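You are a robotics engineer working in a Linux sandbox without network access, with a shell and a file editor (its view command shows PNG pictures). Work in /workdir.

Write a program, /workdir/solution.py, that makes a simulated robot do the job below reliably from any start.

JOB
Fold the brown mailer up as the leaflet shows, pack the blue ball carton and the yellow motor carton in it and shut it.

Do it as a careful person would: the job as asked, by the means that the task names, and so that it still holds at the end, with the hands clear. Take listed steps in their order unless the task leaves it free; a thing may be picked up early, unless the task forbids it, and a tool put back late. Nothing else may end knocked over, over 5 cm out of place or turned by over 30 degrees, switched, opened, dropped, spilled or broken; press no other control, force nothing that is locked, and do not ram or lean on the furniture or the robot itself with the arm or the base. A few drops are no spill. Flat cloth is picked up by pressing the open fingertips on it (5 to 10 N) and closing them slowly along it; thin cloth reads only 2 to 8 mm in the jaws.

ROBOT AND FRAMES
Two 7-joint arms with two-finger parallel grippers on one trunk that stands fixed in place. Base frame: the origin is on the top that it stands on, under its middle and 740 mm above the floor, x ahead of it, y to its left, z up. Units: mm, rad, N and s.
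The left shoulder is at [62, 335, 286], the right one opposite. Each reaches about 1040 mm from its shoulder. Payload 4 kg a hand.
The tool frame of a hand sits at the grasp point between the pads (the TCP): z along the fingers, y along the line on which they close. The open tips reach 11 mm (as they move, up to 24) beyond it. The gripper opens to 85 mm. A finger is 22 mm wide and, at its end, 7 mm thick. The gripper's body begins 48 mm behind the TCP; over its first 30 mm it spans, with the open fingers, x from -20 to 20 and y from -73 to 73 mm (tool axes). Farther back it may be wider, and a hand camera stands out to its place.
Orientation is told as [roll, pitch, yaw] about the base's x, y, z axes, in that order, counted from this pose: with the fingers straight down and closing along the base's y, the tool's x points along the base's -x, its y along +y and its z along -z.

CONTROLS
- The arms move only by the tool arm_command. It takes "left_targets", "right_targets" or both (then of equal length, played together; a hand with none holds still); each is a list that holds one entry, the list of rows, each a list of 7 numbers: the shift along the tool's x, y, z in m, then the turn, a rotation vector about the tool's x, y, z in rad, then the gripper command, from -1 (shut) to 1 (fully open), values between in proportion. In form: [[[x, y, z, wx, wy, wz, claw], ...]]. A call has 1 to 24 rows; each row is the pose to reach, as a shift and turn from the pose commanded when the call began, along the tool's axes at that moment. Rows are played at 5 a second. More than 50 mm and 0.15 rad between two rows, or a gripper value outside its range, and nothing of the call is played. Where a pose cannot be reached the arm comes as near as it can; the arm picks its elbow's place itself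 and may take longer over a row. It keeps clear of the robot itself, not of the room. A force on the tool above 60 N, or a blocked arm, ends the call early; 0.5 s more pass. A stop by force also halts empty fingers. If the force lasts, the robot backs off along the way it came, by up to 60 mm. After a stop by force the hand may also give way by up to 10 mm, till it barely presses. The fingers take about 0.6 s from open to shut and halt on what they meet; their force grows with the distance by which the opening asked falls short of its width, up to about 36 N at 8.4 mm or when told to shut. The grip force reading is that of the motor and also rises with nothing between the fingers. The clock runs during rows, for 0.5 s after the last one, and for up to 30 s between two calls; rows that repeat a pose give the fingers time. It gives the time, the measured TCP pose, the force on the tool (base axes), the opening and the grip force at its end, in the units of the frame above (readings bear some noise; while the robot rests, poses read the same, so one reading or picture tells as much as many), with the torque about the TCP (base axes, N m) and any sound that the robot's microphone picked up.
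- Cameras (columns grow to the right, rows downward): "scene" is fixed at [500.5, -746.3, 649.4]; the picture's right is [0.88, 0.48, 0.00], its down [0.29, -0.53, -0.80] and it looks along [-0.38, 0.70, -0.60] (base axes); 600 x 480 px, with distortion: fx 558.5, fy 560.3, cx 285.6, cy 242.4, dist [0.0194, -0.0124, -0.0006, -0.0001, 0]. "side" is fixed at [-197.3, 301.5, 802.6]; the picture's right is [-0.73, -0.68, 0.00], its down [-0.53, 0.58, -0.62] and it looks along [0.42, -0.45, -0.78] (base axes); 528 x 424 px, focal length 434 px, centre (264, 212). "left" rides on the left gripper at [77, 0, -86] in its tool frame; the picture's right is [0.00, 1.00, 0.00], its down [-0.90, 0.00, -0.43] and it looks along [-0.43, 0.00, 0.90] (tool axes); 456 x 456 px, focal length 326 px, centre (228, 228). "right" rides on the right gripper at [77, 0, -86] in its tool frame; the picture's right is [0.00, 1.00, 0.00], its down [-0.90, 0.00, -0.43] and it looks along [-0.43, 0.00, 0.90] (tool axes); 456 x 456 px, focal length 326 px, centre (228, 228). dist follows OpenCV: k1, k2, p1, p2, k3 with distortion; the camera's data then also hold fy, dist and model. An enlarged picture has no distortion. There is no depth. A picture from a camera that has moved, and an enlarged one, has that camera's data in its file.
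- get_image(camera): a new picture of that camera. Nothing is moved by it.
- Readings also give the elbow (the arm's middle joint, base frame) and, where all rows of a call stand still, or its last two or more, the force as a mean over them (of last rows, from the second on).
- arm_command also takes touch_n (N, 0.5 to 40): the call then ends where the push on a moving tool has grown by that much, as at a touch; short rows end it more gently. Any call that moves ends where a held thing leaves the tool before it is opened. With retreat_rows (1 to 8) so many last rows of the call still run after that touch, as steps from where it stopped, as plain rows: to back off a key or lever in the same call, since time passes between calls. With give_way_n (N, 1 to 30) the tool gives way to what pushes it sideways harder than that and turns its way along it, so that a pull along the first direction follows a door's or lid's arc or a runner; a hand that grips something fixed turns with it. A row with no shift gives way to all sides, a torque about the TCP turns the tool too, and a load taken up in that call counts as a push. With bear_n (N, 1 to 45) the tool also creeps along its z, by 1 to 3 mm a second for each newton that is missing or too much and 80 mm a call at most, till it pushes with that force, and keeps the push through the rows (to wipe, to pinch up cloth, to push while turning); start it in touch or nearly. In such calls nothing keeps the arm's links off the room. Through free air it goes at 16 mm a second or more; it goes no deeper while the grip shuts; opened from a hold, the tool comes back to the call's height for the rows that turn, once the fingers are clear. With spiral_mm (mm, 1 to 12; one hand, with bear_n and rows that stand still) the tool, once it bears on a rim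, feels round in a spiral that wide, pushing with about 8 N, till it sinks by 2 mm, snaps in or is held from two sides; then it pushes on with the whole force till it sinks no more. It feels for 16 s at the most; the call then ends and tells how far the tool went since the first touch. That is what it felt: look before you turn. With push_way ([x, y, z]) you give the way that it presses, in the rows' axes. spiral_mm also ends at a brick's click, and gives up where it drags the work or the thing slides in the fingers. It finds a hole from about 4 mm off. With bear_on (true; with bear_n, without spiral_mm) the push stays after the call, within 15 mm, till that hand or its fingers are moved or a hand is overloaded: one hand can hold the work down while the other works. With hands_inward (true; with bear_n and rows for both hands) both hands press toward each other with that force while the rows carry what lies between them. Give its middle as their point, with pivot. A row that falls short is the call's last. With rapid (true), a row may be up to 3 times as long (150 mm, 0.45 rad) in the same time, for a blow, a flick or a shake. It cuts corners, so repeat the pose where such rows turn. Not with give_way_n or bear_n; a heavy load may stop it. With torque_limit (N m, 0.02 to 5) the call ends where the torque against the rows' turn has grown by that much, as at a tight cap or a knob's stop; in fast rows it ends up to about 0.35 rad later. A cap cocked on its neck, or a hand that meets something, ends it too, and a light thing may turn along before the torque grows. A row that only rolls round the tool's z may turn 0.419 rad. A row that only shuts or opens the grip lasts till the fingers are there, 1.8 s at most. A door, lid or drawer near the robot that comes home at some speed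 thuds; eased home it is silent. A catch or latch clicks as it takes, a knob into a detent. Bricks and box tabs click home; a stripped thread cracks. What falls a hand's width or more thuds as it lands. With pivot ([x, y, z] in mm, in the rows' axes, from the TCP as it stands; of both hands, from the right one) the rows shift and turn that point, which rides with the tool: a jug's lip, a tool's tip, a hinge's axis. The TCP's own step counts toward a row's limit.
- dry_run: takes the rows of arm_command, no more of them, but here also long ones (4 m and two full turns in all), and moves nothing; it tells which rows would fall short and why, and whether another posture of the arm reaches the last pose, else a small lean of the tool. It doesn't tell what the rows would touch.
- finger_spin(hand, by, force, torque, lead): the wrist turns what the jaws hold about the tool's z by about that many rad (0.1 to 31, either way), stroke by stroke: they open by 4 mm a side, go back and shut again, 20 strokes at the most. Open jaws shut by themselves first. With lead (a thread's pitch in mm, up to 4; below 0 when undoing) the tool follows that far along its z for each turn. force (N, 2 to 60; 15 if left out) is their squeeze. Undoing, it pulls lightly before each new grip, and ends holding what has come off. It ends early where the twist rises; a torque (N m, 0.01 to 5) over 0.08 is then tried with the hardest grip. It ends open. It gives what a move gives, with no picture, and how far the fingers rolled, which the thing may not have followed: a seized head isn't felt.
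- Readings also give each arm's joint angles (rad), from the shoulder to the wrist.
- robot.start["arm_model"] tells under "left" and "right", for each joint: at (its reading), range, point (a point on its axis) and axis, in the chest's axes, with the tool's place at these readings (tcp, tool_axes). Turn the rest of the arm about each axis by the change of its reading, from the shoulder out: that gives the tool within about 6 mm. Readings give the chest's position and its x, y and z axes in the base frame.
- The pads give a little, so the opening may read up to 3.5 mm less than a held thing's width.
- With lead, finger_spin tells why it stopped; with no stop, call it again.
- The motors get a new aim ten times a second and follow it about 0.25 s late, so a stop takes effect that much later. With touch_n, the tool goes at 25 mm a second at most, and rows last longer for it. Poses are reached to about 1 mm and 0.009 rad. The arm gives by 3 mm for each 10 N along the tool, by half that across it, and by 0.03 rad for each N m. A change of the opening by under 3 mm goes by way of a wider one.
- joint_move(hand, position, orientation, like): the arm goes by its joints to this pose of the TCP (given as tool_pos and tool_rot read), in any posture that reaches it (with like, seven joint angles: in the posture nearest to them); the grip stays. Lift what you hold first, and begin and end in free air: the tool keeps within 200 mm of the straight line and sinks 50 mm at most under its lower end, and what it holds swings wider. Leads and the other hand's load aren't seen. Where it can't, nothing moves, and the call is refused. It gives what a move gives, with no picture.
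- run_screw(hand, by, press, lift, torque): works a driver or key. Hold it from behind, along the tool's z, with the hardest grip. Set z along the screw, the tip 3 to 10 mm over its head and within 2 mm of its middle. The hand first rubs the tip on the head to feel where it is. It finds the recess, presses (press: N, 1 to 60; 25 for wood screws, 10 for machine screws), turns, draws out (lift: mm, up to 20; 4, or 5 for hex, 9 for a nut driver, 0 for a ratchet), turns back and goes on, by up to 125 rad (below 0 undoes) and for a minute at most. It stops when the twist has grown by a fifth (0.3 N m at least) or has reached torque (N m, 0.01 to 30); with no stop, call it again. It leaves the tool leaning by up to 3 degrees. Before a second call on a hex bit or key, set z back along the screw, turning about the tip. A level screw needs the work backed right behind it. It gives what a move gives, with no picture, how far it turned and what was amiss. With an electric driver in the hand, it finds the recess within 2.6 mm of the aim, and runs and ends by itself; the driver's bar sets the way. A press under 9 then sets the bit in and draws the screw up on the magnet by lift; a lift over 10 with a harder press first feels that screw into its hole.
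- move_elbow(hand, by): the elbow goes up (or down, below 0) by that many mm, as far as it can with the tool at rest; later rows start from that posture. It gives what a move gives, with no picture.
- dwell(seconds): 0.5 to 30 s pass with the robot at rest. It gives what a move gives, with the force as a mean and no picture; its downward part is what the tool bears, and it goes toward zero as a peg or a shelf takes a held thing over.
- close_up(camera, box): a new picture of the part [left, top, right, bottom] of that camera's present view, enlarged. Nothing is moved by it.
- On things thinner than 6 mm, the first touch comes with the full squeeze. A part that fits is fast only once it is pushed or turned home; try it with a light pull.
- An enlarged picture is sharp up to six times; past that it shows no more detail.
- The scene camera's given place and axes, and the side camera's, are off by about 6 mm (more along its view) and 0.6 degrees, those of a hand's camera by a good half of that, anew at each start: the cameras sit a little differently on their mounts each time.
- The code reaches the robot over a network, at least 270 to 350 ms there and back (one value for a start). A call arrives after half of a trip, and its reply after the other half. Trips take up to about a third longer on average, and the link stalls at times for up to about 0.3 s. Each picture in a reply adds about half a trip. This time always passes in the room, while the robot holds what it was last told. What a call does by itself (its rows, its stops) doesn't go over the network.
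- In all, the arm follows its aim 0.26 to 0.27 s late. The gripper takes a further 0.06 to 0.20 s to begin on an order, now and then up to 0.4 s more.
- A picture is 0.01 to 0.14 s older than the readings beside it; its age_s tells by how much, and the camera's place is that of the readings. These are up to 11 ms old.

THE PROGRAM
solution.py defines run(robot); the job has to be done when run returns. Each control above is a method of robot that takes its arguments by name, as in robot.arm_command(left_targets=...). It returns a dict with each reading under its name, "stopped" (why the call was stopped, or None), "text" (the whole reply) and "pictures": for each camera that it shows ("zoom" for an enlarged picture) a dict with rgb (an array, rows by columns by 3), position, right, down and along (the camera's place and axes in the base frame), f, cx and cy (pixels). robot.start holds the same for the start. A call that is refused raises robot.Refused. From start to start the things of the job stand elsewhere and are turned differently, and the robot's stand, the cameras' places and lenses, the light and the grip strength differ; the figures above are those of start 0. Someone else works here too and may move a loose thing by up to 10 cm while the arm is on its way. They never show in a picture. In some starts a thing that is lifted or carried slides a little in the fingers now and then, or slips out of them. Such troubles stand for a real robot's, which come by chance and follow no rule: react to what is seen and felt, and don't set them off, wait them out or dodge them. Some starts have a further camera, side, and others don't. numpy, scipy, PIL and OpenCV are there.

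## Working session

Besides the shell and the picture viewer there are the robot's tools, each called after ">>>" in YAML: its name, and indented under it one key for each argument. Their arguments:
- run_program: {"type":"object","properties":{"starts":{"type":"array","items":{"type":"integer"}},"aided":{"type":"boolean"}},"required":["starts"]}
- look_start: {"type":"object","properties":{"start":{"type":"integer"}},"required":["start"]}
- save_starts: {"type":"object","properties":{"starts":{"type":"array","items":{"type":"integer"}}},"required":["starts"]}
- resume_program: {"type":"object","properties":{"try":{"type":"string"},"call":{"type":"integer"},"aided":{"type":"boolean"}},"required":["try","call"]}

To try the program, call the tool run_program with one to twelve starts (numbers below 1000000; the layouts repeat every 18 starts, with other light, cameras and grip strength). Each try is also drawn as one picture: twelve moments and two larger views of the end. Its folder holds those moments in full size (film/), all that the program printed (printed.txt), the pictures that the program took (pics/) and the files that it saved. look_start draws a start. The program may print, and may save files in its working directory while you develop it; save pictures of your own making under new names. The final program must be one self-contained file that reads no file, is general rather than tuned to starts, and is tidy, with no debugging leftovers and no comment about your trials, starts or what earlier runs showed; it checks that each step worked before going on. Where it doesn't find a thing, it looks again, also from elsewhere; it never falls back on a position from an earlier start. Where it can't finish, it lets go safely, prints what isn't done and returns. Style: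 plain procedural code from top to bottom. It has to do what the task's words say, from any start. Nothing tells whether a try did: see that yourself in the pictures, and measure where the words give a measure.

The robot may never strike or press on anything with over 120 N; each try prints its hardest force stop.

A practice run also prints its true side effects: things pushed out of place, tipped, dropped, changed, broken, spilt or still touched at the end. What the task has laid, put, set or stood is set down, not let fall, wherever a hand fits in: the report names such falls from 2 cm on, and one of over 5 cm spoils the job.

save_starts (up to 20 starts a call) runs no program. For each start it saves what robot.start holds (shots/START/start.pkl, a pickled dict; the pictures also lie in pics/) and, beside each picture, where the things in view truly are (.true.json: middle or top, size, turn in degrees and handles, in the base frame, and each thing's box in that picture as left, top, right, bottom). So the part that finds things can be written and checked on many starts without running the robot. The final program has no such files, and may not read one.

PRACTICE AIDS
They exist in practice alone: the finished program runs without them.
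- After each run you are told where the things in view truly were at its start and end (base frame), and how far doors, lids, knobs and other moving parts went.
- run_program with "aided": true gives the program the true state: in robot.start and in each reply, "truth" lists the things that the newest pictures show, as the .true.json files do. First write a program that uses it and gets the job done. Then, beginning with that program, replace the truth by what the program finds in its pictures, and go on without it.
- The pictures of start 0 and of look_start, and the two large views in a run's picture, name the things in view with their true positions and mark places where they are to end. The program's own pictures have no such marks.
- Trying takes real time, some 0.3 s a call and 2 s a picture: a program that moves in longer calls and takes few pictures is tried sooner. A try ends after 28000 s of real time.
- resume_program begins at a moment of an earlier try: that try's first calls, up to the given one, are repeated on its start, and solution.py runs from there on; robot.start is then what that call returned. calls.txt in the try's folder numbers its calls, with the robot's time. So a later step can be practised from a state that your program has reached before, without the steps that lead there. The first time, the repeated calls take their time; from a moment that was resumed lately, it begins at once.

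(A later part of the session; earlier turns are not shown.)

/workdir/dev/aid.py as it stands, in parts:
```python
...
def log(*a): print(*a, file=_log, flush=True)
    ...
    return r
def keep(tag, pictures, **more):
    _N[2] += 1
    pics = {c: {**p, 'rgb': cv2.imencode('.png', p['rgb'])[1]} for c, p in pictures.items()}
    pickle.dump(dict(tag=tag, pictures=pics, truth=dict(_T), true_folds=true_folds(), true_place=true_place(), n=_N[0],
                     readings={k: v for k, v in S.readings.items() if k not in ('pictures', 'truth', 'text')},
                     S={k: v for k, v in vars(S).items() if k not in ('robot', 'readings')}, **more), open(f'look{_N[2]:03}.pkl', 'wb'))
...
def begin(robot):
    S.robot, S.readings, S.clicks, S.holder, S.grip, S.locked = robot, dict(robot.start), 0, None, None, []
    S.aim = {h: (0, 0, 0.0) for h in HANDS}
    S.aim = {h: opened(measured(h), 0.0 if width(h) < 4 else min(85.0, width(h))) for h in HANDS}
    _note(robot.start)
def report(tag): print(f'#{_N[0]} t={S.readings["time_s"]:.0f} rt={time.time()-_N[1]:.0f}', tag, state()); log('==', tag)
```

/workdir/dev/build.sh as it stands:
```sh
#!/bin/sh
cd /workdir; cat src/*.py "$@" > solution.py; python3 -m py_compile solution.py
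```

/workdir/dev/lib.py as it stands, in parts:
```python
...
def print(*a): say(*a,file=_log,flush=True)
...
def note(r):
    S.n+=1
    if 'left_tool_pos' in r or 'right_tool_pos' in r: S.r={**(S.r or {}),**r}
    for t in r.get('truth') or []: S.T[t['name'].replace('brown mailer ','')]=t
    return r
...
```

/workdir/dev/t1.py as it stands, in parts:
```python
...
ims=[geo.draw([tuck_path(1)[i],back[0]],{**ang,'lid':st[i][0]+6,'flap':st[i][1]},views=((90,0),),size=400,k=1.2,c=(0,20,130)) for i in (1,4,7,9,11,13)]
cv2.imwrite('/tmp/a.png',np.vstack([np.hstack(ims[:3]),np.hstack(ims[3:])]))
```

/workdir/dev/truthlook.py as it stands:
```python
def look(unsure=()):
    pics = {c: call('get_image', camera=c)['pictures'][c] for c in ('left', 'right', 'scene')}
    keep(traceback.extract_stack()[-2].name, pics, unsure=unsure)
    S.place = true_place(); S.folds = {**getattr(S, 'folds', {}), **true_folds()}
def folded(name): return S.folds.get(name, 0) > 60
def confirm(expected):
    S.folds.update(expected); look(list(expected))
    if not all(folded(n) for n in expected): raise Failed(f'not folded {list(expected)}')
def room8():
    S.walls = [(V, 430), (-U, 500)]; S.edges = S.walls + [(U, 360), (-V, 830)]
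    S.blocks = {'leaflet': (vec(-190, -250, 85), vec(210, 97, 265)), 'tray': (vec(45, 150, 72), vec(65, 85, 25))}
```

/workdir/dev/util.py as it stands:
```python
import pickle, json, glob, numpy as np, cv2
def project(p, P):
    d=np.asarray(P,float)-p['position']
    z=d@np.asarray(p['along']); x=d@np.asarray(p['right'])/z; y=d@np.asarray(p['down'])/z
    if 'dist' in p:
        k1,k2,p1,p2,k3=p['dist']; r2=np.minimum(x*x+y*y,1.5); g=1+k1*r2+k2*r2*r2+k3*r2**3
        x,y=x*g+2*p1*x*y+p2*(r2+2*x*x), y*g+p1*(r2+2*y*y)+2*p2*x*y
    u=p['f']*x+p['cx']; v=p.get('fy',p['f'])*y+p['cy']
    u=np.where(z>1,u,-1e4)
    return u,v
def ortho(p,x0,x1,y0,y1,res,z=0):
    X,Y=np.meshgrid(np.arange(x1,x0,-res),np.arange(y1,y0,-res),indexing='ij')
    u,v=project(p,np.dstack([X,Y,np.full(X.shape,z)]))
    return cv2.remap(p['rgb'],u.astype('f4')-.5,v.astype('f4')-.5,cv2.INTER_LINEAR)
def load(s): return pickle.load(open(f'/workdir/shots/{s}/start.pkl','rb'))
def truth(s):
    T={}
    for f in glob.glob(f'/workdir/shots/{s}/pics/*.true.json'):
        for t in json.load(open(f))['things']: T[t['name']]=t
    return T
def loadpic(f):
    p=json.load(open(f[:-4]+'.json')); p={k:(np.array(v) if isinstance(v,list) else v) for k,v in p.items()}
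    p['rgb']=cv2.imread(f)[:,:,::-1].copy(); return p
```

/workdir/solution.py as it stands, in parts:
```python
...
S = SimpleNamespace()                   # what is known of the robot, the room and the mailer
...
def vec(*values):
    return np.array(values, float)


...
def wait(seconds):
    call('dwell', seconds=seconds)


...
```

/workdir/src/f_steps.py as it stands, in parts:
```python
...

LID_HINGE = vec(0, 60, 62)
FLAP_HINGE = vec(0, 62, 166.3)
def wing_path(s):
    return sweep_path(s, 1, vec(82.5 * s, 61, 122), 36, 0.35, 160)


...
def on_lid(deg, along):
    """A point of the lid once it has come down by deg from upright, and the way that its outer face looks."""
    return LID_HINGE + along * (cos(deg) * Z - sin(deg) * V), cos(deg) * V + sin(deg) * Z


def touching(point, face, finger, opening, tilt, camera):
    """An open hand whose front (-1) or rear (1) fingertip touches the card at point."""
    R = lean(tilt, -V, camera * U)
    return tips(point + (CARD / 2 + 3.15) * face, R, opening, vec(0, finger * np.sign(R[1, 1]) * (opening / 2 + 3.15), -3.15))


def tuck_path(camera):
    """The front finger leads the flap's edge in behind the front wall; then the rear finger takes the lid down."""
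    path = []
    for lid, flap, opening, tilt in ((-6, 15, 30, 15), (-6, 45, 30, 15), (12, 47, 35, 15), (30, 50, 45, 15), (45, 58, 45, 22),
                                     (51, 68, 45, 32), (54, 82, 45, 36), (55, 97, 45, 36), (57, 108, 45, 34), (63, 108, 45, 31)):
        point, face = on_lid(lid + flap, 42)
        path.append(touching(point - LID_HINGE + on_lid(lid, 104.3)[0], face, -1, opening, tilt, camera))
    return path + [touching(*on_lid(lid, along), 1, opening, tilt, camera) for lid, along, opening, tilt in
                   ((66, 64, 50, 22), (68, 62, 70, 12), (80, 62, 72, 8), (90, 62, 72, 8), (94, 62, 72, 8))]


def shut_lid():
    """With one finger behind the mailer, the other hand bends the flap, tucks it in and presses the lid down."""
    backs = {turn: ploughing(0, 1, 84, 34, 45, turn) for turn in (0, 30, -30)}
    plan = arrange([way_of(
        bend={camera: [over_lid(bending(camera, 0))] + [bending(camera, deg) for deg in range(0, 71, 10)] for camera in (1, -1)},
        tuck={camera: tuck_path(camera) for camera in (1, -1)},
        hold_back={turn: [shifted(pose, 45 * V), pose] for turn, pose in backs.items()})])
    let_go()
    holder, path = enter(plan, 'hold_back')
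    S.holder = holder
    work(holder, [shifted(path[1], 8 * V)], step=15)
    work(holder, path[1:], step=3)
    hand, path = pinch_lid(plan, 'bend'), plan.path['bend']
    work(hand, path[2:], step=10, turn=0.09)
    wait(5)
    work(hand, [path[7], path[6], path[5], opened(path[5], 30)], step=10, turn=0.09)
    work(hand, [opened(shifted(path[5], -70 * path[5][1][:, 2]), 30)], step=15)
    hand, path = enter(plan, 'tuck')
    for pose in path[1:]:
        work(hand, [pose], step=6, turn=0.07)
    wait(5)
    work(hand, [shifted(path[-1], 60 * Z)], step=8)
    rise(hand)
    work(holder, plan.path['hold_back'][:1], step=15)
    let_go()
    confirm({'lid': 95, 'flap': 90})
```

>>> resume_program:
  try: "031_start8"
  call: 176
  aided: true

```text
start 8: the program crashed; ended at 782 s after 142 calls; force stops 0; side effects: none; picture: runs/032_start8/film.png
truly, at the start (base frame, mm): brown mailer middle [260.0, -197.0, 2.0], turned 85.0 degrees; blue ball carton middle [82.0, 139.0, 13.0], turned 67.0 degrees; brown mailer inside top [256.0, -197.0, 3.0], turned 85.0 degrees; yellow motor carton middle [9.0, 162.0, 14.0], turned 77.0 degrees; brown mailer left front ear middle [333.0, -318.0, 2.0], turned to -0.0 degrees (shut 90.0, open 0.0); brown mailer right front ear middle [353.0, -91.0, 2.0], turned to -0.0 degrees (shut 90.0, open 0.0); brown mailer right inner wall middle [276.0, -7.0, 2.0], turned to -0.0 degrees (shut 90.0, open 0.0); brown mailer front wall middle [344.0, -205.0, 2.0], turned to -0.0 degrees (shut 90.0, open 0.0); brown mailer right wall top middle [274.0, -40.0, 2.0], turned to -0.0 degrees (shut 90.0, open 0.0); brown mailer left outer wall middle [249.0, -321.0, 2.0], turned to 0.0 degrees (shut 90.0, open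 0.0); brown mailer left wall top middle [246.0, -355.0, 2.0], turned to -0.0 degrees (shut 90.0, open 0.0); brown mailer left inner wall middle [243.0, -388.0, 2.0], turned to -0.0 degrees (shut 90.0, open 0.0); brown mailer right outer wall middle [271.0, -74.0, 2.0], turned to 0.0 degrees (shut 90.0, open 0.0); brown mailer left back ear middle [167.0, -303.0, 2.0], turned to 0.0 degrees (shut 90.0, open 0.0); brown mailer right back ear middle [187.0, -77.0, 2.0], turned to 0.0 degrees (shut 90.0, open 0.0); brown mailer back wall middle [176.0, -190.0, 2.0], turned to -0.0 degrees (shut 90.0, open 0.0)
truly, at the end (base frame, mm): brown mailer middle [296.0, -142.0, 2.0], turned -135.0 degrees; blue ball carton middle [82.0, 139.0, 13.0], turned 67.0 degrees; brown mailer inside top [299.0, -145.0, 3.0], turned -135.0 degrees; yellow motor carton middle [9.0, 162.0, 14.0], turned 77.0 degrees; brown mailer tuck flap middle [255.0, -100.0, 118.0], turned to 47.1 degrees (shut 90.0, open 0.0); brown mailer lid middle [303.0, -149.0, 93.0], turned to 53.4 degrees (shut 90.0, open 0.0); brown mailer right lid wing middle [235.0, -198.0, 75.0], turned to 88.1 degrees (shut 90.0, open 0.0); brown mailer left lid wing middle [352.0, -82.0, 75.0], turned to 91.7 degrees (shut 90.0, open 0.0); brown mailer right wall top middle [232.0, -205.0, 63.0], turned to 77.4 degrees (shut 90.0, open 0.0); brown mailer left wall top middle [360.0, -78.0, 63.0], turned to 84.5 degrees (shut 90.0, open 0.0); brown mailer front wall middle [259.0, -104.0, 32.0], turned to 91.3 degrees (shut 90.0, open 0.0); brown mailer back wall middle [334.0, -180.0, 32.0], turned to 91.3 degrees (shut 90.0, open 0.0); brown mailer right inner wall middle [235.0, -203.0, 34.0], turned to 101.7 degrees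 (shut 90.0, open 0.0); brown mailer left inner wall middle [358.0, -81.0, 33.0], turned to 94.7 degrees (shut 90.0, open 0.0); brown mailer right outer wall middle [230.0, -208.0, 32.0], turned to 89.7 degrees (shut 90.0, open 0.0); brown mailer left outer wall middle [363.0, -76.0, 32.0], turned to 89.6 degrees (shut 90.0, open 0.0)
truly, parts that move: brown mailer left front ear turns from 90 (shut) to 0 (open) degrees: -0 at the start, -0 to 89.7 on the way, 89.5 at the end; brown mailer right front ear turns from 90 (shut) to 0 (open) degrees: -0 at the start, -0 to 89.5 on the way, 89.5 at the end; brown mailer right inner wall turns from 90 (shut) to 0 (open) degrees: -0 at the start, -0 to 101.7 on the way, 101.7 at the end; brown mailer front wall turns from 90 (shut) to 0 (open) degrees: -0 at the start, -0 to 91.3 on the way, 91.3 at the end; brown mailer right wall top turns from 90 (shut) to 0 (open) degrees: -0 at the start, -0 to 77.7 on the way, 77.4 at the end; brown mailer left outer wall turns from 90 (shut) to 0 (open) degrees: 0 at the start, 0 to 90.2 on the way, 89.6 at the end; brown mailer left wall top turns from 90 (shut) to 0 (open) degrees: -0 at the start, -0 to 92.3 on the way, 84.5 at the end; brown mailer left inner wall turns from 90 (shut) to 0 (open) degrees: -0 at the start, -0 to 109.6 on the way, 94.7 at the end
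#6 t=495 rt=67 start front=90 back=84 +fe=90 +be=90 +o=90 +t=78 +i=102 -fe=90 -o=90 -t=85 -i=95 @292,-86,-150
#47 t=588 rt=194 fold_wing front=90 back=84 +fe=90 +be=90 +o=90 +t=78 +i=102 -fe=90 -be=89 -o=90 -t=85 -i=95 -w=92 @301,-82,-135
#84 t=664 rt=302 fold_wing front=90 back=84 +fe=90 +be=90 +o=90 +t=78 +i=102 +w=88 -fe=90 -be=89 -o=90 -t=85 -i=95 -w=92 @300,-81,-45
Traceback (most recent call last):
  File "solution.py", line 1044, in run
    step(); report(step.__name__)
    ~~~~^^
  File "solution.py", line 976, in shut_lid
    confirm({'lid': 95, 'flap': 90})
    ~~~~~~~^^^^^^^^^^^^^^^^^^^^^^^^^
  File "solution.py", line 1036, in confirm
    if not all(folded(n) for n in expected): raise Failed(f'not folded {list(expected)}')
                                             ^^^^^^^^^^^^^^^^^^^^^^^^^^^^^^^^^^^^^^^^^^^^
<run_path>.Failed: not folded ['lid', 'flap']
```

```bash
cd /workdir; cat > dev/lg.sh <<'EOF'
#!/bin/sh
# lg.sh RUN FROM TO : compact log
awk -v a=$2 -v b=$3 '/^#/{n=substr($1,2)+0} n>=a&&n<=b' /workdir/runs/$1*/log.txt | sed -E 's/ q\[[^]]*\]//; s/ [+-](fe|be|o|t|i)=[0-9]+//g; s/arm_c //; s/ +/ /g; s/\[ /[/g' | cut -c1-${4:-190}
EOF
cat > dev/lgs.sh <<'EOF'
#!/bin/sh
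awk -v a=$2 -v b=$3 '/^#/{n=substr($1,2)+0} n>=a&&n<=b' /workdir/runs/$1*/log.txt | sed -E 's/arm_c //; s/ +/ /g; s/\[ /[/g' | cut -c1-${4:-300}
EOF
sh dev/lg.sh 032 20 142
```

```text
#21 117/535 fold_wing>let_go>set_grip l tip[58 -54 29] F[-0.7 -0.1 0.7] w30.0 front=90 back=84 @301,-82,-135 
#22 119/537 _run_code>fold_wing>let_go l tip[57 -54 79] F[-0.1 0.1 -0.4] w30.0 front=90 back=84 @301,-82,-135 
#23 121/538 fold_wing>let_go>rise l tip[55 -55 280] F[0.6 1.1 -0.2] w30.0 front=90 back=84 @301,-82,-135 
#24 REFUSED joint_move left it found no way there; nothing moved
#25 123/542 joint park>travel>swing_to l tip[-88 -57 299] F[-1.1 -0.1 -1. ] w30.0 front=90 back=84 @301,-82,-135 
#26 126/545 joint park>travel>swing_to l tip[-230 -57 316] F[0.4 -1. -0.6] w30.0 front=90 back=84 @301,-82,-135 
#27 128/547 joint enter>approach>swing_to r tip[0 72 276] F[0.4 0.4 0.7] w30.1 front=90 back=84 @301,-82,-135 
#31 133/550 pinch_lid>enter>approach r tip[0 73 232] F[0.2 -0.1 -0.1] w64.0 front=90 back=84 @301,-82,-135 
#32 136/554 fold_wing>pinch_lid r tip[0 72 159] F[-0. -0.4 -0.3] w64.0 front=90 back=84 @301,-82,-135 
#33 140/558 fold_wing>pinch_lid r tip[0 62 152] F[0.1 -0.5 0.4] w2.8 front=90 back=84 lid=4 @301,-83,-135 tilt1 
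#34 150/562 joint enter>approach>swing_to l tip[-187 92 281] F[0.7 -0.6 0. ] w30.0 front=90 back=84 lid=4 @301,-83,-135 tilt1 
#35 154/565 fold_wing>enter>approach l tip[-187 91 114] F[-0.3 0. -0.9] w0.0 front=90 back=84 lid=4 @301,-83,-135 tilt1 
#36 157/566 fold_wing>sweep l tip[-127 92 116] F[0.9 0.4 0.8] w0.0 front=90 back=84 lid=4 @301,-83,-135 tilt1 
#37 166/572 fold_wing>sweep l tip[-60 33 116] F[-1.7 -1. -1.2] w0.0 front=90 back=84 lid=5 -w=144 @301,-84,-135 tilt1 
#38 168/573 fold_wing>sweep l tip[-56 39 116] F[-1.3 -2.1 -0.8] w0.0 front=90 back=84 lid=5 -w=156 @301,-84,-135 tilt1 
#39 175/579 dwell fold_wing>sweep>wait front=90 back=84 lid=5 -w=156 @301,-84,-135 tilt1 
#40 182/582 fold_wing>sweep l tip[-172 23 117] F[-0.7 0.6 -0.4] w0.0 front=90 back=84 lid=4 -w=92 @302,-83,-135 tilt1 
#41 186/584 _run_code>fold_wing>rise l tip[-172 23 282] F[-0.4 -0.1 0.1] w0.0 front=90 back=84 lid=4 -w=92 @301,-83,-135 tilt1 
#42 188/585 fold_wing>let_go>set_grip r tip[0 62 155] F[-0.4 -0.1 0.4] w49.9 front=90 back=84 -w=92 @301,-82,-135 
#43 189/587 _run_code>fold_wing>let_go r tip[0 60 205] F[-0.1 -0.4 -0.7] w49.9 front=90 back=84 -w=92 @301,-82,-135 
#44 191/588 fold_wing>let_go>rise r tip[0 62 279] F[-0.1 0.1 0.6] w49.9 front=90 back=84 -w=92 @301,-82,-135 
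== fold_wing
 choose 1 0.0s [301. -82. -135.] side 1 margin -80 {'work': 'left', 'hold_lid': 'right'} {'work': 0, 'hold_lid': (0, -1)} {'work': 0.0, 'hold_lid': 0.0}
 choose 3689 0.4s [300. -80. -45.] side 1 margin 41 {'work': 'right', 'hold_lid': 'left'} {'work': 0, 'hold_lid': (0, 1)} {'work': 20.0, 'hold_lid': 0.0}
#48 198/593 joint park>travel>swing_to r tip[134 218 319] F[0.2 0.9 0. ] w49.9 front=90 back=84 -w=92 @301,-82,-135 
#49 207/601 joint take_hold>approach>swing_to l tip[58 -55 276] F[-0.1 -0.4 -0.6] w0.0 front=90 back=84 -w=92 @301,-82,-135 
#53 212/605 slide>take_hold>approach l tip[59 -54 79] F[-0.3 -0.1 0.2] w34.0 front=90 back=84 -w=92 @301,-82,-135 
#54 215/608 slide>take_hold>pinch l tip[58 -54 27] F[-0.4 0.6 -0.8] w34.0 front=90 back=84 -w=92 @301,-82,-135 
#55 219/610 slide>take_hold>pinch l tip[58 -54 26] F[0.1 -0.1 -0.7] w2.7 front=90 back=84 -w=92 @301,-82,-135 
#56 227/614 fold_wing>arrange>slide l tip[53 56 27] F[-0.5 -0.4 -0.3] w2.7 front=90 back=84 -w=92 @301,-80,-45 
#57 229/615 fold_wing>arrange>slide l tip[58 -54 26] F[-0.8 0.7 -0.2] w2.7 front=90 back=84 -w=92 @301,-80,-45 
#61 235/618 fold_wing>let_go>set_grip l tip[57 -54 27] F[0.4 0.4 0. ] w29.9 front=90 back=84 -w=92 @301,-81,-45 
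#62 237/620 _run_code>fold_wing>let_go l tip[58 -54 76] F[-0.1 -1.3 0.4] w29.9 front=90 back=84 -w=92 @301,-81,-45 
#63 238/622 fold_wing>let_go>rise l tip[55 -54 277] F[-0.7 0.3 0.3] w29.9 front=90 back=84 -w=92 @301,-81,-45 
#64 241/624 joint enter>approach>swing_to l tip[0 72 277] F[0.6 -0.4 0.2] w29.9 front=90 back=84 -w=92 @301,-81,-45 
#68 245/628 pinch_lid>enter>approach l tip[-1 73 231] F[-0.5 -0.6 -0.5] w64.1 front=90 back=84 -w=92 @301,-81,-45 
#69 249/631 fold_wing>pinch_lid l tip[1 71 159] F[0.1 -0.9 0.1] w64.1 front=90 back=84 -w=92 @301,-81,-45 
#70 252/635 fold_wing>pinch_lid l tip[1 61 153] F[0. 0. -0.8] w2.9 front=90 back=84 lid=4 -w=92 @301,-80,-45 tilt1 
#71 257/639 joint enter>approach>swing_to r tip[189 91 284] F[0.4 0.1 -0.1] w49.9 front=90 back=84 lid=4 -w=92 @301,-80,-45 tilt1 
#72 260/641 fold_wing>enter>approach r tip[185 93 115] F[0.8 -0.1 0. ] w0.1 front=90 back=84 lid=4 -w=92 @301,-80,-45 tilt1 
#73 263/642 fold_wing>sweep r tip[129 90 115] F[-0.3 0.3 -0.2] w0.1 front=90 back=84 lid=5 -w=92 @301,-80,-45 tilt1 
#74 274/648 fold_wing>sweep r tip[62 31 115] F[0.5 -1.3 -0.6] w0.1 front=90 back=84 lid=5 +w=139 -w=92 @302,-80,-45 tilt1 
#75 276/649 fold_wing>sweep r tip[58 36 115] F[0.8 -1. 0.6] w0.1 front=90 back=84 lid=5 +w=150 -w=92 @302,-79,-45 tilt1 
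#76 283/655 dwell fold_wing>sweep>wait front=90 back=84 lid=5 +w=150 -w=92 @302,-79,-45 tilt1 
#77 289/658 fold_wing>sweep r tip[173 21 115] F[-0.7 0.3 0.6] w0.1 front=90 back=84 lid=5 +w=88 -w=92 @302,-80,-45 tilt1 
#78 293/660 _run_code>fold_wing>rise r tip[172 21 280] F[1.4 -0.4 -0.3] w0.1 front=90 back=84 lid=5 +w=88 -w=92 @301,-80,-45 tilt1 
#79 296/661 fold_wing>let_go>set_grip l tip[1 61 156] F[-0.8 -0.4 -0.5] w50.3 front=90 back=84 +w=88 -w=92 @300,-81,-45 
#80 297/663 _run_code>fold_wing>let_go l tip[-2 59 207] F[-0.4 0.5 -0.2] w50.3 front=90 back=84 +w=88 -w=92 @300,-81,-45 
#81 299/664 fold_wing>let_go>rise l tip[-1 62 279] F[0.5 0.2 0. ] w50.3 front=90 back=84 +w=88 -w=92 @300,-81,-45 
== fold_wing
 choose 1 0.0s [300. -81. -45.] side 0 margin -74 {'bend': 'left', 'tuck': 'left', 'hold_back': 'right'} {'bend': 1, 'tuck': 1, 'hold_back': 30} {'bend': 0.0, 'tuck': 0.0, 'hold_back': 20.0}
 choose 3878 0.9s [300. -140. -135.] side 0 margin 40 {'bend': 'left', 'tuck': 'left', 'hold_back': 'right'} {'bend': 1, 'tuck': 1, 'hold_back': 0} {'bend': 20.0, 'tuck': 0.0, 'hold_back': 0
#85 308/671 joint park>travel>swing_to r tip[304 -49 316] F[-0.1 -1.2 -0.1] w0.1 front=90 back=84 +w=88 -w=92 @300,-81,-45 
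#86 310/674 joint take_hold>approach>swing_to l tip[58 -54 279] F[0.6 0.1 0. ] w50.3 front=90 back=84 +w=88 -w=92 @300,-81,-45 
#90 315/678 slide>take_hold>approach l tip[59 -53 79] F[0.4 -0.7 0.7] w34.1 front=90 back=84 +w=88 -w=92 @300,-81,-45 
#91 317/681 slide>take_hold>pinch l tip[56 -56 27] F[-0.4 -0.1 0.1] w34.1 front=90 back=84 +w=88 -w=92 @300,-81,-45 
#92 319/683 slide>take_hold>pinch l tip[56 -55 26] F[0.1 -0.2 -0.1] w2.9 front=90 back=84 +w=88 -w=92 @300,-82,-45 
#93 323/686 shut_lid>arrange>slide l tip[22 -102 27] F[-0.3 -0. 0.2] w2.9 front=90 back=84 +w=88 -w=92 @297,-113,-90 
#94 326/688 shut_lid>arrange>slide l tip[33 -81 26] F[0.8 -0.2 0.3] w2.9 front=90 back=84 +w=88 -w=92 @297,-142,-135 
#95 329/689 shut_lid>arrange>slide l tip[60 -55 26] F[-0.4 -0.2 0.5] w2.9 front=90 back=84 +w=88 -w=92 @297,-142,-135 
#99 335/692 shut_lid>let_go>set_grip l tip[56 -54 27] F[1. -0.4 -0.3] w30.0 front=90 back=84 +w=88 -w=92 @297,-142,-135 
#100 337/694 _run_code>shut_lid>let_go l tip[54 -54 77] F[-0.5 0.1 0.4] w30.0 front=90 back=84 +w=88 -w=92 @297,-142,-135 
#101 338/696 shut_lid>let_go>rise l tip[57 -56 277] F[0.1 0.4 0. ] w30.0 front=90 back=84 +w=88 -w=92 @297,-142,-135 
#102 340/699 joint enter>approach>swing_to r tip[1 112 283] F[-0.8 -1.1 1. ] w0.1 front=90 back=84 +w=88 -w=92 @297,-142,-135 
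#106 345/703 shut_lid>enter>approach r tip[-1 113 29] F[0.6 0.1 -1.2] w0.1 front=90 back=84 +w=88 -w=92 @297,-142,-135 
#107 346/705 _run_code>shut_lid r tip[0 73 27] F[0.3 0.3 0.5] w0.1 front=90 back=84 +w=88 -w=92 @297,-142,-135 
#108 347/706 _run_code>shut_lid r tip[1 66 26] F[-0.6 -0.9 -0.3] w0.1 front=90 back=84 +w=88 -w=92 @296,-142,-135 
#109 348/708 joint enter>approach>swing_to l tip[0 72 276] F[0.6 -0. -0.3] w30.0 front=90 back=84 +w=88 -w=92 @296,-142,-135 
#110 350/710 pinch_lid>enter>approach l tip[-1 72 233] F[0.1 0.1 1.1] w64.0 front=90 back=84 +w=88 -w=92 @296,-142,-135 
#111 352/713 shut_lid>pinch_lid l tip[1 73 180] F[0. 0. -0.5] w64.0 front=90 back=84 +w=88 -w=92 @296,-142,-135 
#112 355/716 shut_lid>pinch_lid l tip[1 63 174] F[-0.4 0.6 0.1] w2.8 front=90 back=84 lid=2 flap=3 +w=88 -w=92 @295,-141,-135 
#113 365/722 _run_code>shut_lid l tip[2 54 170] F[0.4 -0.8 0. ] w2.8 front=90 back=84 lid=5 flap=70 +w=88 -w=92 @296,-143,-135 
#114 375/728 dwell _run_code>shut_lid>wait front=90 back=84 lid=5 flap=70 +w=88 -w=92 @295,-143,-135 
#115 380/731 _run_code>shut_lid l tip[2 56 173] F[0. 0.3 0.2] w30.3 front=90 back=84 flap=39 +w=88 -w=92 @294,-142,-135 
#116 381/733 _run_code>shut_lid l tip[1 11 227] F[0.5 0.2 -0.1] w30.3 front=90 back=84 flap=39 +w=88 -w=92 @294,-142,-135 
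#117 383/734 enter>approach>rise l tip[2 10 283] F[-0.3 -0.3 0. ] w30.3 front=90 back=84 flap=39 +w=88 -w=92 @294,-142,-135 
#118 385/738 joint enter>approach>swing_to l tip[0 88 277] F[0.5 -0.2 -0.3] w30.3 front=90 back=84 flap=39 +w=88 -w=92 @294,-142,-135 
#119 387/740 shut_lid>enter>approach l tip[0 87 211] F[0.1 -0.2 -0.6] w30.3 front=90 back=84 flap=39 +w=88 -w=92 @294,-142,-135 
#120 389/741 _run_code>shut_lid l tip[0 66 202] F[-0.3 0. 0. ] w30.3 front=90 back=84 lid=3 flap=39 +w=88 -w=92 @294,-142,-135 
#121 394/744 _run_code>shut_lid l tip[1 24 191] F[0.4 0.2 1.6] w34.7 front=90 back=88 lid=9 flap=50 +w=88 -w=92 @284,-133,-135 
#122 399/747 _run_code>shut_lid l tip[0 -8 167] F[-0. -1. 4.] w45.2 front=90 back=91 lid=21 flap=67 +w=88 -w=92 @284,-132,-135 
#123 402/749 _run_code>shut_lid l tip[1 -33 137] F[0.7 -0.7 3. ] w45.2 front=90 back=91 lid=44 flap=62 +w=88 -w=92 @291,-139,-135 
#124 405/751 _run_code>shut_lid l tip[0 -38 122] F[-0.8 -0.6 1.6] w44.9 front=90 back=91 lid=56 flap=57 +w=88 -w=92 @299,-145,-135 
#125 407/753 _run_code>shut_lid l tip[0 -37 108] F[-1.3 -3.4 2.7] w45.2 front=90 back=91 lid=60 flap=71 +w=88 -w=92 @299,-146,-135 
#126 409/754 _run_code>shut_lid l tip[0 -29 99] F[0.8 -4.6 3. ] w45.2 front=90 back=91 lid=62 flap=91 +w=88 -w=92 @300,-146,-135 
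#127 411/756 _run_code>shut_lid l tip[0 -24 92] F[-1.6 -8.8 6.1] w46.1 front=91 back=91 lid=65 flap=97 +w=88 -w=92 @302,-148,-135 
#128 412/757 _run_code>shut_lid l tip[0 -26 80] F[-0.4 -10. 5.7] w46.2 front=91 back=91 lid=71 flap=93 +w=89 -w=92 @302,-148,-135 
#129 415/759 _run_code>shut_lid l tip[0 -25 77] F[-0.4 -4.5 2.6] w50.9 front=91 back=91 lid=71 flap=92 +w=89 -w=92 @301,-147,-135 
#130 417/760 _run_code>shut_lid l tip[-1 -34 78] F[-0.1 -0.9 0.8] w70.3 front=91 back=91 lid=71 flap=64 +w=89 -w=92 @299,-145,-135 
#131 420/762 _run_code>shut_lid l tip[0 -38 70] F[-0.6 0. 2.3] w72.4 front=91 back=91 lid=77 flap=52 +w=89 -w=92 @298,-143,-135 
#132 421/764 _run_code>shut_lid l tip[0 -40 61] F[0.9 -0.1 4.9] w72.4 front=91 back=91 lid=86 flap=49 +w=89 -w=92 @298,-143,-135 
#133 423/765 _run_code>shut_lid l tip[0 -38 60] F[-0.7 0.6 9.9] w73.1 front=91 back=91 lid=86 flap=46 +w=89 -w=92 @298,-143,-135 
#134 429/771 dwell _run_code>shut_lid>wait front=91 back=91 lid=87 flap=43 +w=89 -w=92 @298,-143,-135 
#135 432/773 _run_code>shut_lid l tip[0 -41 113] F[0.4 0.1 1. ] w72.0 front=91 back=91 lid=57 flap=47 +w=88 -w=92 @296,-142,-135 
#136 434/775 _run_code>shut_lid>rise l tip[1 -38 283] F[0. 0. -0.6] w72.0 front=91 back=91 lid=53 flap=47 +w=88 -w=92 @296,-142,-135 
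#137 435/777 _run_code>shut_lid r tip[2 110 27] F[0.3 0.3 -0.6] w0.1 front=91 back=91 lid=53 flap=47 +w=88 -w=92 @296,-142,-135 
#138 436/778 _run_code>shut_lid>let_go r tip[1 109 77] F[0.5 0.1 0.5] w0.1 front=91 back=91 lid=53 flap=47 +w=88 -w=92 @296,-142,-135 
#139 438/780 shut_lid>let_go>rise r tip[2 109 281] F[0.2 0.6 -0.2] w0.1 front=91 back=91 lid=53 flap=47 +w=88 -w=92 @296,-142,-135 
```

View /workdir/runs/032_start8/film.png

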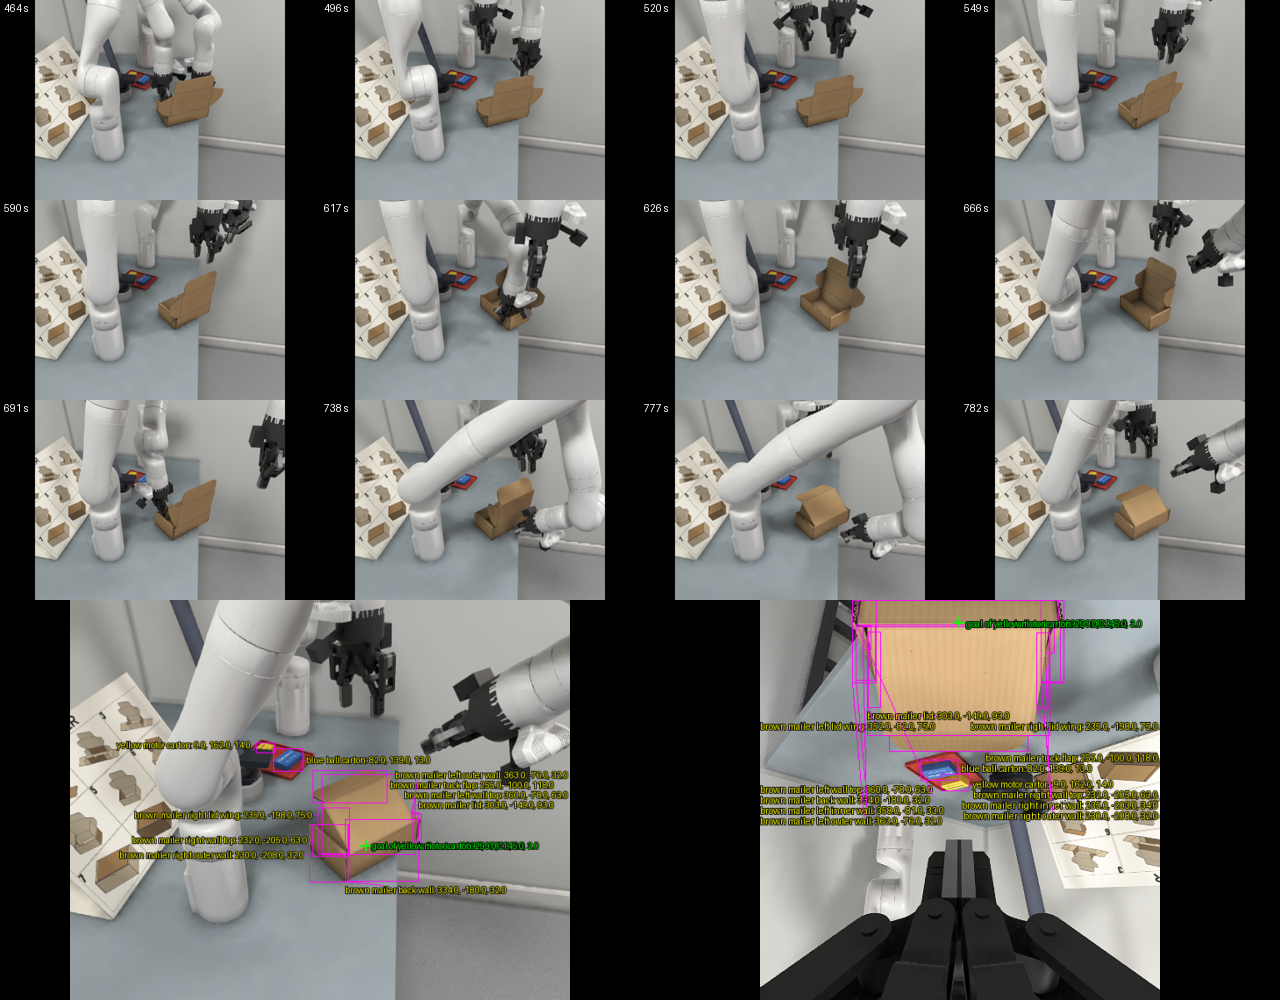

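```bash
cd /workdir; python3 - <<'EOF'
s=open('src/f_steps.py').read()
a=s.index('    for lid, flap, opening, tilt in ((-6'); b=s.index('def shut_lid')
s=s[:a]+'''    for lid, flap, along, opening, tilt in (
            (-6, 15, 45, 30, 15), (-2, 42, 45, 30, 15), (14, 46, 44, 35, 15), (30, 50, 42, 45, 15), (42, 60, 39, 45, 22),
            (47, 75, 37, 45, 30), (48, 95, 35, 45, 32), (49, 114, 34, 45, 32), (57, 114, 34, 45, 31), (64, 114, 34, 45, 30)):
        point, face = on_lid(lid + flap, along)
        path.append(touching(point - LID_HINGE + on_lid(lid, 104.3)[0], face, -1, opening, tilt, camera))
    return path + [touching(*on_lid(lid, along), 1, opening, tilt, camera) for lid, along, opening, tilt in
                   ((68, 63, 45, 20), (71, 62, 70, 10), (80, 62, 72, 8), (90, 62, 72, 8), (94, 62, 72, 8))]


'''+s[b:]
s=s.replace('LID_HINGE = vec(0, 60, 62)','LID_HINGE = vec(0, 57.5, 62)').replace('36, 0.35, 160)','36, 0.35, 172)')
open('src/f_steps.py','w').write(s)
EOF
cat > dev/x1.py <<'EOF'
def run(robot):
    begin(robot); room8(); S.place = vec(292, -86, -150); S.folds = {}
    look(); S.locked = [1, -1]; report('start')
    for step in (shut_lid,):
        step(); report(step.__name__)
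    wait(10); look(); report('end')
EOF
sh dev/build.sh dev/aid.py dev/truthlook.py dev/x1.py; sed -n '274,280p' runs/032_start8/calls.txt | cut -c1-150
```

```text
274 692.4 s arm_command
275 694.0 s arm_command
276 696.1 s arm_command
277 699.0 s joint_move
278 699.4 s get_image
279 700.0 s get_image
280 700.6 s get_image
```

>>> resume_program:
  try: "032_start8"
  call: 276
  aided: true

```text
start 8: the program ran to its end; ended at 796 s after 48 calls; force stops 0; side effects: none; picture: runs/033_start8/film.png
truly, at the start (base frame, mm): brown mailer middle [260.0, -197.0, 2.0], turned 85.0 degrees; blue ball carton middle [82.0, 139.0, 13.0], turned 67.0 degrees; brown mailer inside top [256.0, -197.0, 3.0], turned 85.0 degrees; yellow motor carton middle [9.0, 162.0, 14.0], turned 77.0 degrees; brown mailer left front ear middle [333.0, -318.0, 2.0], turned to -0.0 degrees (shut 90.0, open 0.0); brown mailer right front ear middle [353.0, -91.0, 2.0], turned to -0.0 degrees (shut 90.0, open 0.0); brown mailer right inner wall middle [276.0, -7.0, 2.0], turned to -0.0 degrees (shut 90.0, open 0.0); brown mailer front wall middle [344.0, -205.0, 2.0], turned to -0.0 degrees (shut 90.0, open 0.0); brown mailer right wall top middle [274.0, -40.0, 2.0], turned to -0.0 degrees (shut 90.0, open 0.0); brown mailer left outer wall middle [249.0, -321.0, 2.0], turned to 0.0 degrees (shut 90.0, open 0.0); brown mailer left wall top middle [246.0, -355.0, 2.0], turned to -0.0 degrees (shut 90.0, open 0.0); brown mailer left inner wall middle [243.0, -388.0, 2.0], turned to -0.0 degrees (shut 90.0, open 0.0); brown mailer right outer wall middle [271.0, -74.0, 2.0], turned to 0.0 degrees (shut 90.0, open 0.0); brown mailer left back ear middle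 [167.0, -303.0, 2.0], turned to 0.0 degrees (shut 90.0, open 0.0); brown mailer right back ear middle [187.0, -77.0, 2.0], turned to 0.0 degrees (shut 90.0, open 0.0); brown mailer back wall middle [176.0, -190.0, 2.0], turned to -0.0 degrees (shut 90.0, open 0.0)
truly, at the end (base frame, mm): blue ball carton middle [82.0, 139.0, 13.0], turned 67.0 degrees; brown mailer inside top [297.0, -144.0, 3.0], turned -135.0 degrees; yellow motor carton middle [9.0, 162.0, 14.0], turned 77.0 degrees; brown mailer lid middle [294.0, -142.0, 60.0], turned to 91.3 degrees (shut 90.0, open 0.0); brown mailer left wall top middle [358.0, -78.0, 63.0], turned to 84.6 degrees (shut 90.0, open 0.0); brown mailer right wall top middle [230.0, -205.0, 63.0], turned to 77.5 degrees (shut 90.0, open 0.0); brown mailer front wall middle [255.0, -103.0, 32.0], turned to 89.1 degrees (shut 90.0, open 0.0); brown mailer tuck flap middle [257.0, -105.0, 31.0], turned to 88.3 degrees (shut 90.0, open 0.0); brown mailer left lid wing middle [352.0, -85.0, 38.0], turned to 92.4 degrees (shut 90.0, open 0.0); brown mailer back wall middle [331.0, -179.0, 32.0], turned to 91.3 degrees (shut 90.0, open 0.0); brown mailer right lid wing middle [236.0, -200.0, 38.0], turned to 89.0 degrees (shut 90.0, open 0.0); brown mailer left inner wall middle [355.0, -80.0, 33.0], turned to 94.7 degrees (shut 90.0, open 0.0); brown mailer right inner wall middle [232.0, -202.0, 34.0], turned to 101.6 degrees (shut 90.0, open 0.0); brown mailer left outer wall middle [360.0, -75.0, 32.0], turned to 89.6 degrees (shut 90.0, open 0.0); brown mailer right outer wall middle [227.0, -207.0, 32.0], turned to 89.7 degrees (shut 90.0, open 0.0)
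truly, parts that move: brown mailer left front ear turns from 90 (shut) to 0 (open) degrees: -0 at the start, -0 to 89.5 on the way, 89.5 at the end; brown mailer right front ear turns from 90 (shut) to 0 (open) degrees: -0 at the start, -0 to 89.5 on the way, 89.5 at the end; brown mailer right inner wall turns from 90 (shut) to 0 (open) degrees: -0 at the start, -0 to 101.6 on the way, 101.6 at the end; brown mailer front wall turns from 90 (shut) to 0 (open) degrees: -0 at the start, -0 to 90.1 on the way, 89.1 at the end; brown mailer right wall top turns from 90 (shut) to 0 (open) degrees: -0 at the start, -0 to 77.6 on the way, 77.5 at the end; brown mailer left outer wall turns from 90 (shut) to 0 (open) degrees: 0 at the start, 0 to 89.6 on the way, 89.6 at the end; brown mailer left wall top turns from 90 (shut) to 0 (open) degrees: -0 at the start, -0 to 84.7 on the way, 84.6 at the end; brown mailer left inner wall turns from 90 (shut) to 0 (open) degrees: -0 at the start, -0 to 94.7 on the way, 94.7 at the end
#3 t=696 rt=262 start front=90 back=84 +fe=90 +be=90 +o=90 +t=78 +i=102 +w=87 -fe=90 -t=85 -w=92 @297,-142,-135
#44 t=781 rt=376 shut_lid front=89 back=91 lid=91 flap=88 +fe=90 +be=90 +o=90 +t=78 +i=102 +w=89 -fe=90 -be=90 -o=90 -t=85 -i=95 -w=92 @294,-141,-135
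#48 t=794 rt=386 end front=89 back=91 lid=91 flap=88 +fe=90 +be=90 +o=90 +t=78 +i=102 +w=89 -fe=90 -be=90 -o=90 -t=85 -i=95 -w=92 @294,-141,-135
```

```bash
cd /workdir; sh dev/lg.sh 033 20 44
```

```text
#20 310/740 joint enter>approach>swing_to l tip[0 84 277] F[0.3 0.7 0.9] w29.9 front=90 back=84 flap=39 +w=87 -w=92 @295,-142,-135 
#21 312/741 shut_lid>enter>approach l tip[-1 85 214] F[-0.1 0.3 1.3] w29.9 front=90 back=84 flap=39 +w=87 -w=92 @295,-142,-135 
#22 316/743 _run_code>shut_lid l tip[0 53 205] F[-0.2 0.2 0.9] w29.9 front=90 back=84 lid=4 flap=41 +w=87 -w=92 @291,-139,-134 
#23 320/746 _run_code>shut_lid l tip[0 17 191] F[0.6 0.6 1.4] w34.6 front=90 back=88 lid=11 flap=53 +w=87 -w=92 @287,-135,-134 
#24 326/748 _run_code>shut_lid l tip[2 -10 167] F[0.3 -0.1 3.3] w44.8 front=90 back=91 lid=21 flap=70 +w=87 -w=92 @286,-136,-134 
#25 331/751 _run_code>shut_lid l tip[0 -28 141] F[0.2 -1.1 3.3] w45.2 front=90 back=91 lid=36 flap=78 +w=87 -w=92 @290,-138,-135 
#26 334/752 _run_code>shut_lid l tip[0 -31 127] F[-0.9 -1.8 3. ] w45.2 front=90 back=91 lid=47 flap=74 +w=88 -w=92 @298,-146,-135 
#27 337/754 _run_code>shut_lid l tip[0 -24 117] F[-0.1 -3. 3. ] w45.2 front=90 back=91 lid=48 flap=92 +w=88 -w=92 @298,-146,-135 
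#28 339/755 _run_code>shut_lid l tip[1 -14 110] F[-0.7 -3.3 2.8] w45.2 front=90 back=91 lid=49 flap=113 +w=88 -w=92 @298,-146,-135 
#29 342/756 _run_code>shut_lid l tip[0 -18 96] F[-0.6 -1.9 2.7] w45.2 front=90 back=91 lid=57 flap=113 +w=88 -w=92 @298,-146,-135 
#30 344/758 _run_code>shut_lid l tip[1 -20 84] F[0.7 -3.3 1.9] w45.2 front=90 back=91 lid=63 flap=113 +w=88 -w=92 @298,-146,-135 
#31 346/760 _run_code>shut_lid l tip[0 -23 80] F[-1.1 -2.8 5.3] w45.4 front=90 back=91 lid=66 flap=105 +w=88 -w=92 @299,-146,-135 
#32 350/761 _run_code>shut_lid l tip[1 -37 77] F[-1. -0.1 3.9] w70.4 front=90 back=91 lid=69 flap=104 +w=88 -w=92 @296,-144,-135 
#33 353/763 _run_code>shut_lid l tip[0 -41 69] F[0.2 0.9 2.1] w72.2 front=90 back=91 lid=79 flap=99 +w=89 -w=92 @295,-142,-135 
#34 355/764 _run_code>shut_lid l tip[0 -43 59] F[0.2 0.9 3. ] w72.2 front=89 back=91 lid=88 flap=91 +w=89 -w=92 @294,-142,-135 
#35 356/766 _run_code>shut_lid l tip[0 -43 55] F[0. 0. 6.8] w72.2 front=89 back=91 lid=91 flap=88 +w=89 -w=92 @294,-142,-135 
#36 364/772 dwell _run_code>shut_lid>wait front=89 back=91 lid=91 flap=88 +w=89 -w=92 @294,-142,-135 
#37 367/774 _run_code>shut_lid l tip[0 -43 113] F[-0.1 0.3 0.1] w72.0 front=89 back=91 lid=91 flap=88 +w=89 -w=92 @294,-141,-135 
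#38 368/776 _run_code>shut_lid>rise l tip[-2 -45 284] F[-0.4 0.8 0. ] w72.0 front=89 back=91 lid=91 flap=88 +w=89 -w=92 @294,-141,-135 
#39 369/778 _run_code>shut_lid r tip[2 111 26] F[0.2 0.8 -0.2] w0.1 front=89 back=91 lid=91 flap=88 +w=89 -w=92 @294,-141,-135 
#40 371/779 _run_code>shut_lid>let_go r tip[2 110 76] F[-0.8 0.1 -0.1] w0.1 front=89 back=91 lid=91 flap=88 +w=89 -w=92 @294,-141,-135 
#41 373/781 shut_lid>let_go>rise r tip[2 111 281] F[0.2 -0.2 0.6] w0.1 front=89 back=91 lid=91 flap=88 +w=89 -w=92 @294,-141,-135 
== shut_lid
```

View /workdir/runs/033_start8/film.png

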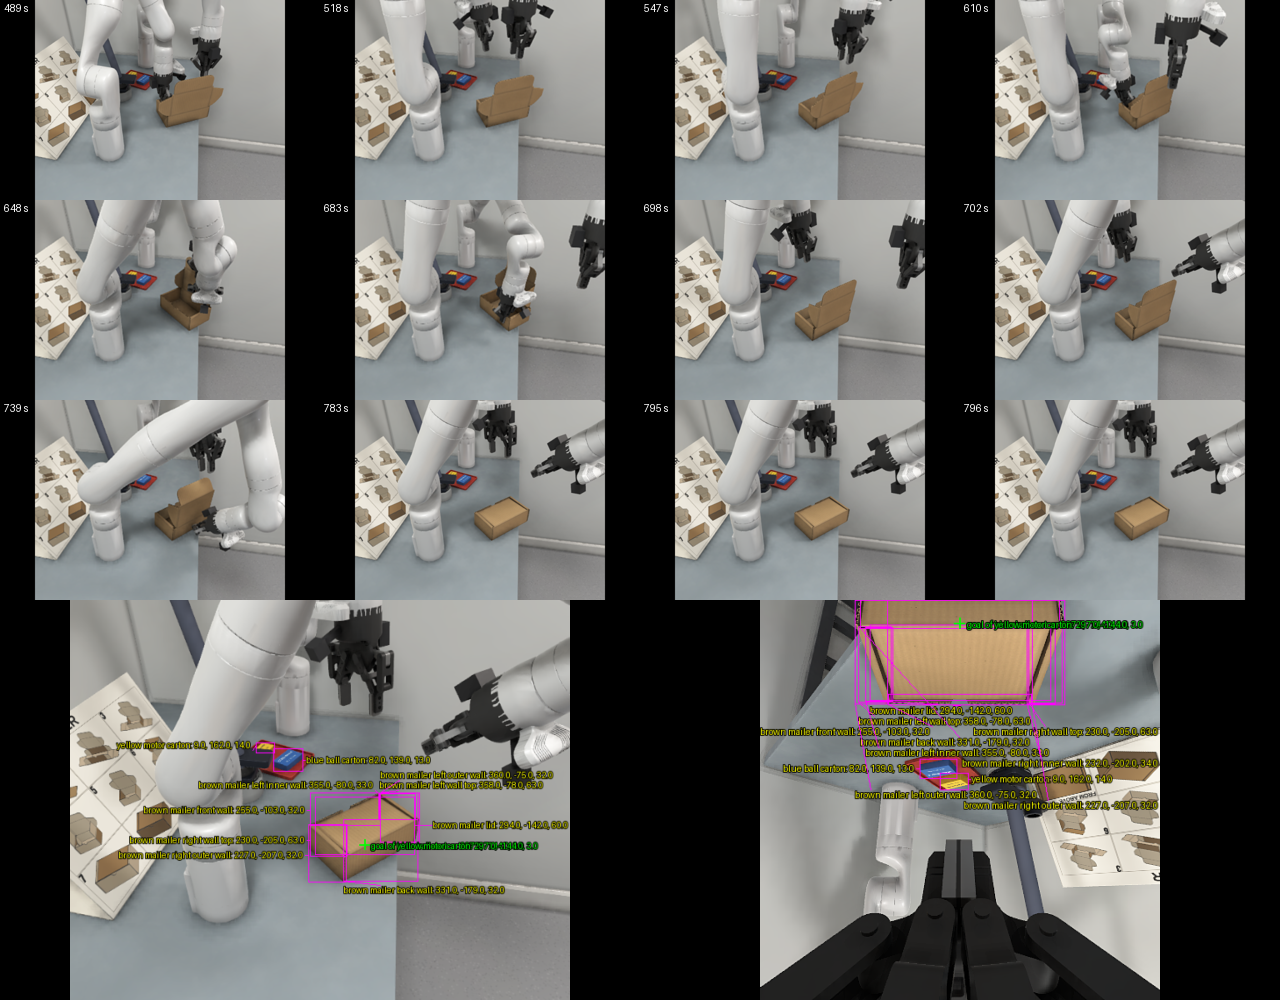

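```bash
cd /workdir; python3 - <<'EOF'
import sys; sys.path.insert(0,'dev')
from util import *
ims=[]
for s in (0,2,4,6,9,11,13,15,16):
    p=load(s)['pictures']; im=cv2.resize(p['scene']['rgb'],(520,416))[:,:,::-1].copy(); cv2.putText(im,str(s)+(' +side' if 'side' in p else ''),(5,20),0,.7,(0,0,255),2); ims.append(im)
cv2.imwrite('/tmp/a.png',np.vstack([np.hstack(ims[i:i+3]) for i in (0,3,6)]))
for s in range(18):
    d=load(s); print(s,list(d['pictures']),d['pictures']['scene']['position'],d['left_tool_pos'],d['right_tool_pos'])
EOF
```

```text
0 ['scene', 'right', 'left', 'side'] [ 500.5 -746.3  649.4] [540.5, 56.1, 296.1] [372.9, -268.9, 329.2]
1 ['scene', 'right', 'left', 'side'] [ 1254.2 -1398.9  1412.3] [466.7, 434.0, 303.0] [372.7, -51.2, 312.0]
2 ['scene', 'right', 'left', 'side'] [ 355.  -274.2  752.5] [62.3, 676.6, 267.6] [374.8, 32.7, 291.1]
3 ['scene', 'right', 'left', 'side'] [ 1458.8 -1194.7  1514.7] [530.3, 275.8, 270.0] [499.0, -215.6, 259.5]
4 ['scene', 'right', 'left', 'side'] [-517.6  -70.4 1155.9] [467.8, 276.6, 288.2] [372.9, -49.8, 340.9]
5 ['scene', 'right', 'left', 'side'] [ 396.2 -380.1  605.5] [62.0, 676.3, 252.0] [374.6, 35.7, 272.7]
6 ['scene', 'right', 'left', 'side'] [ 499.9 -186.  1062.8] [450.8, 90.5, 275.3] [507.8, -297.0, 262.1]
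7 ['scene', 'right', 'left', 'side'] [ 259.7 -417.8  609.4] [62.0, 676.5, 304.9] [375.4, 25.5, 262.4]
8 ['scene', 'right', 'left', 'side'] [ 297.4 -832.5  627.9] [459.6, 19.8, 246.5] [415.5, -350.5, 268.7]
9 ['scene', 'right', 'left', 'side'] [-360.2  638.9  823.6] [62.2, 676.3, 298.8] [450.4, 91.1, 262.3]
10 ['scene', 'right', 'left', 'side'] [  40.4 -210.3  928.2] [62.5, 677.0, 338.3] [374.6, 35.6, 257.7]
11 ['scene', 'right', 'left', 'side'] [-782.2  763.7 1015.2] [540.3, -57.7, 292.8] [62.2, -676.2, 277.7]
12 ['scene', 'right', 'left', 'side'] [-246.   257.6  881. ] [543.2, 15.0, 302.9] [371.9, -270.6, 323.1]
13 ['scene', 'right', 'left', 'side'] [-360.  -335.6  792.9] [447.7, 104.9, 284.6] [411.9, -204.1, 337.6]
14 ['scene', 'right', 'left', 'side'] [ 168.2 -804.   704.3] [541.8, 41.4, 329.5] [505.8, -386.9, 298.0]
15 ['scene', 'right', 'left', 'side'] [-176.1  282.4  793. ] [452.2, -83.2, 277.0] [471.3, -487.8, 249.5]
16 ['scene', 'right', 'left', 'side'] [-188.8  342.5  863.9] [464.0, 282.9, 265.1] [424.7, -176.4, 301.4]
17 ['scene', 'right', 'left', 'side'] [ 482.9 -631.4  811.7] [473.3, 267.3, 242.1] [434.9, -149.5, 322.8]
```

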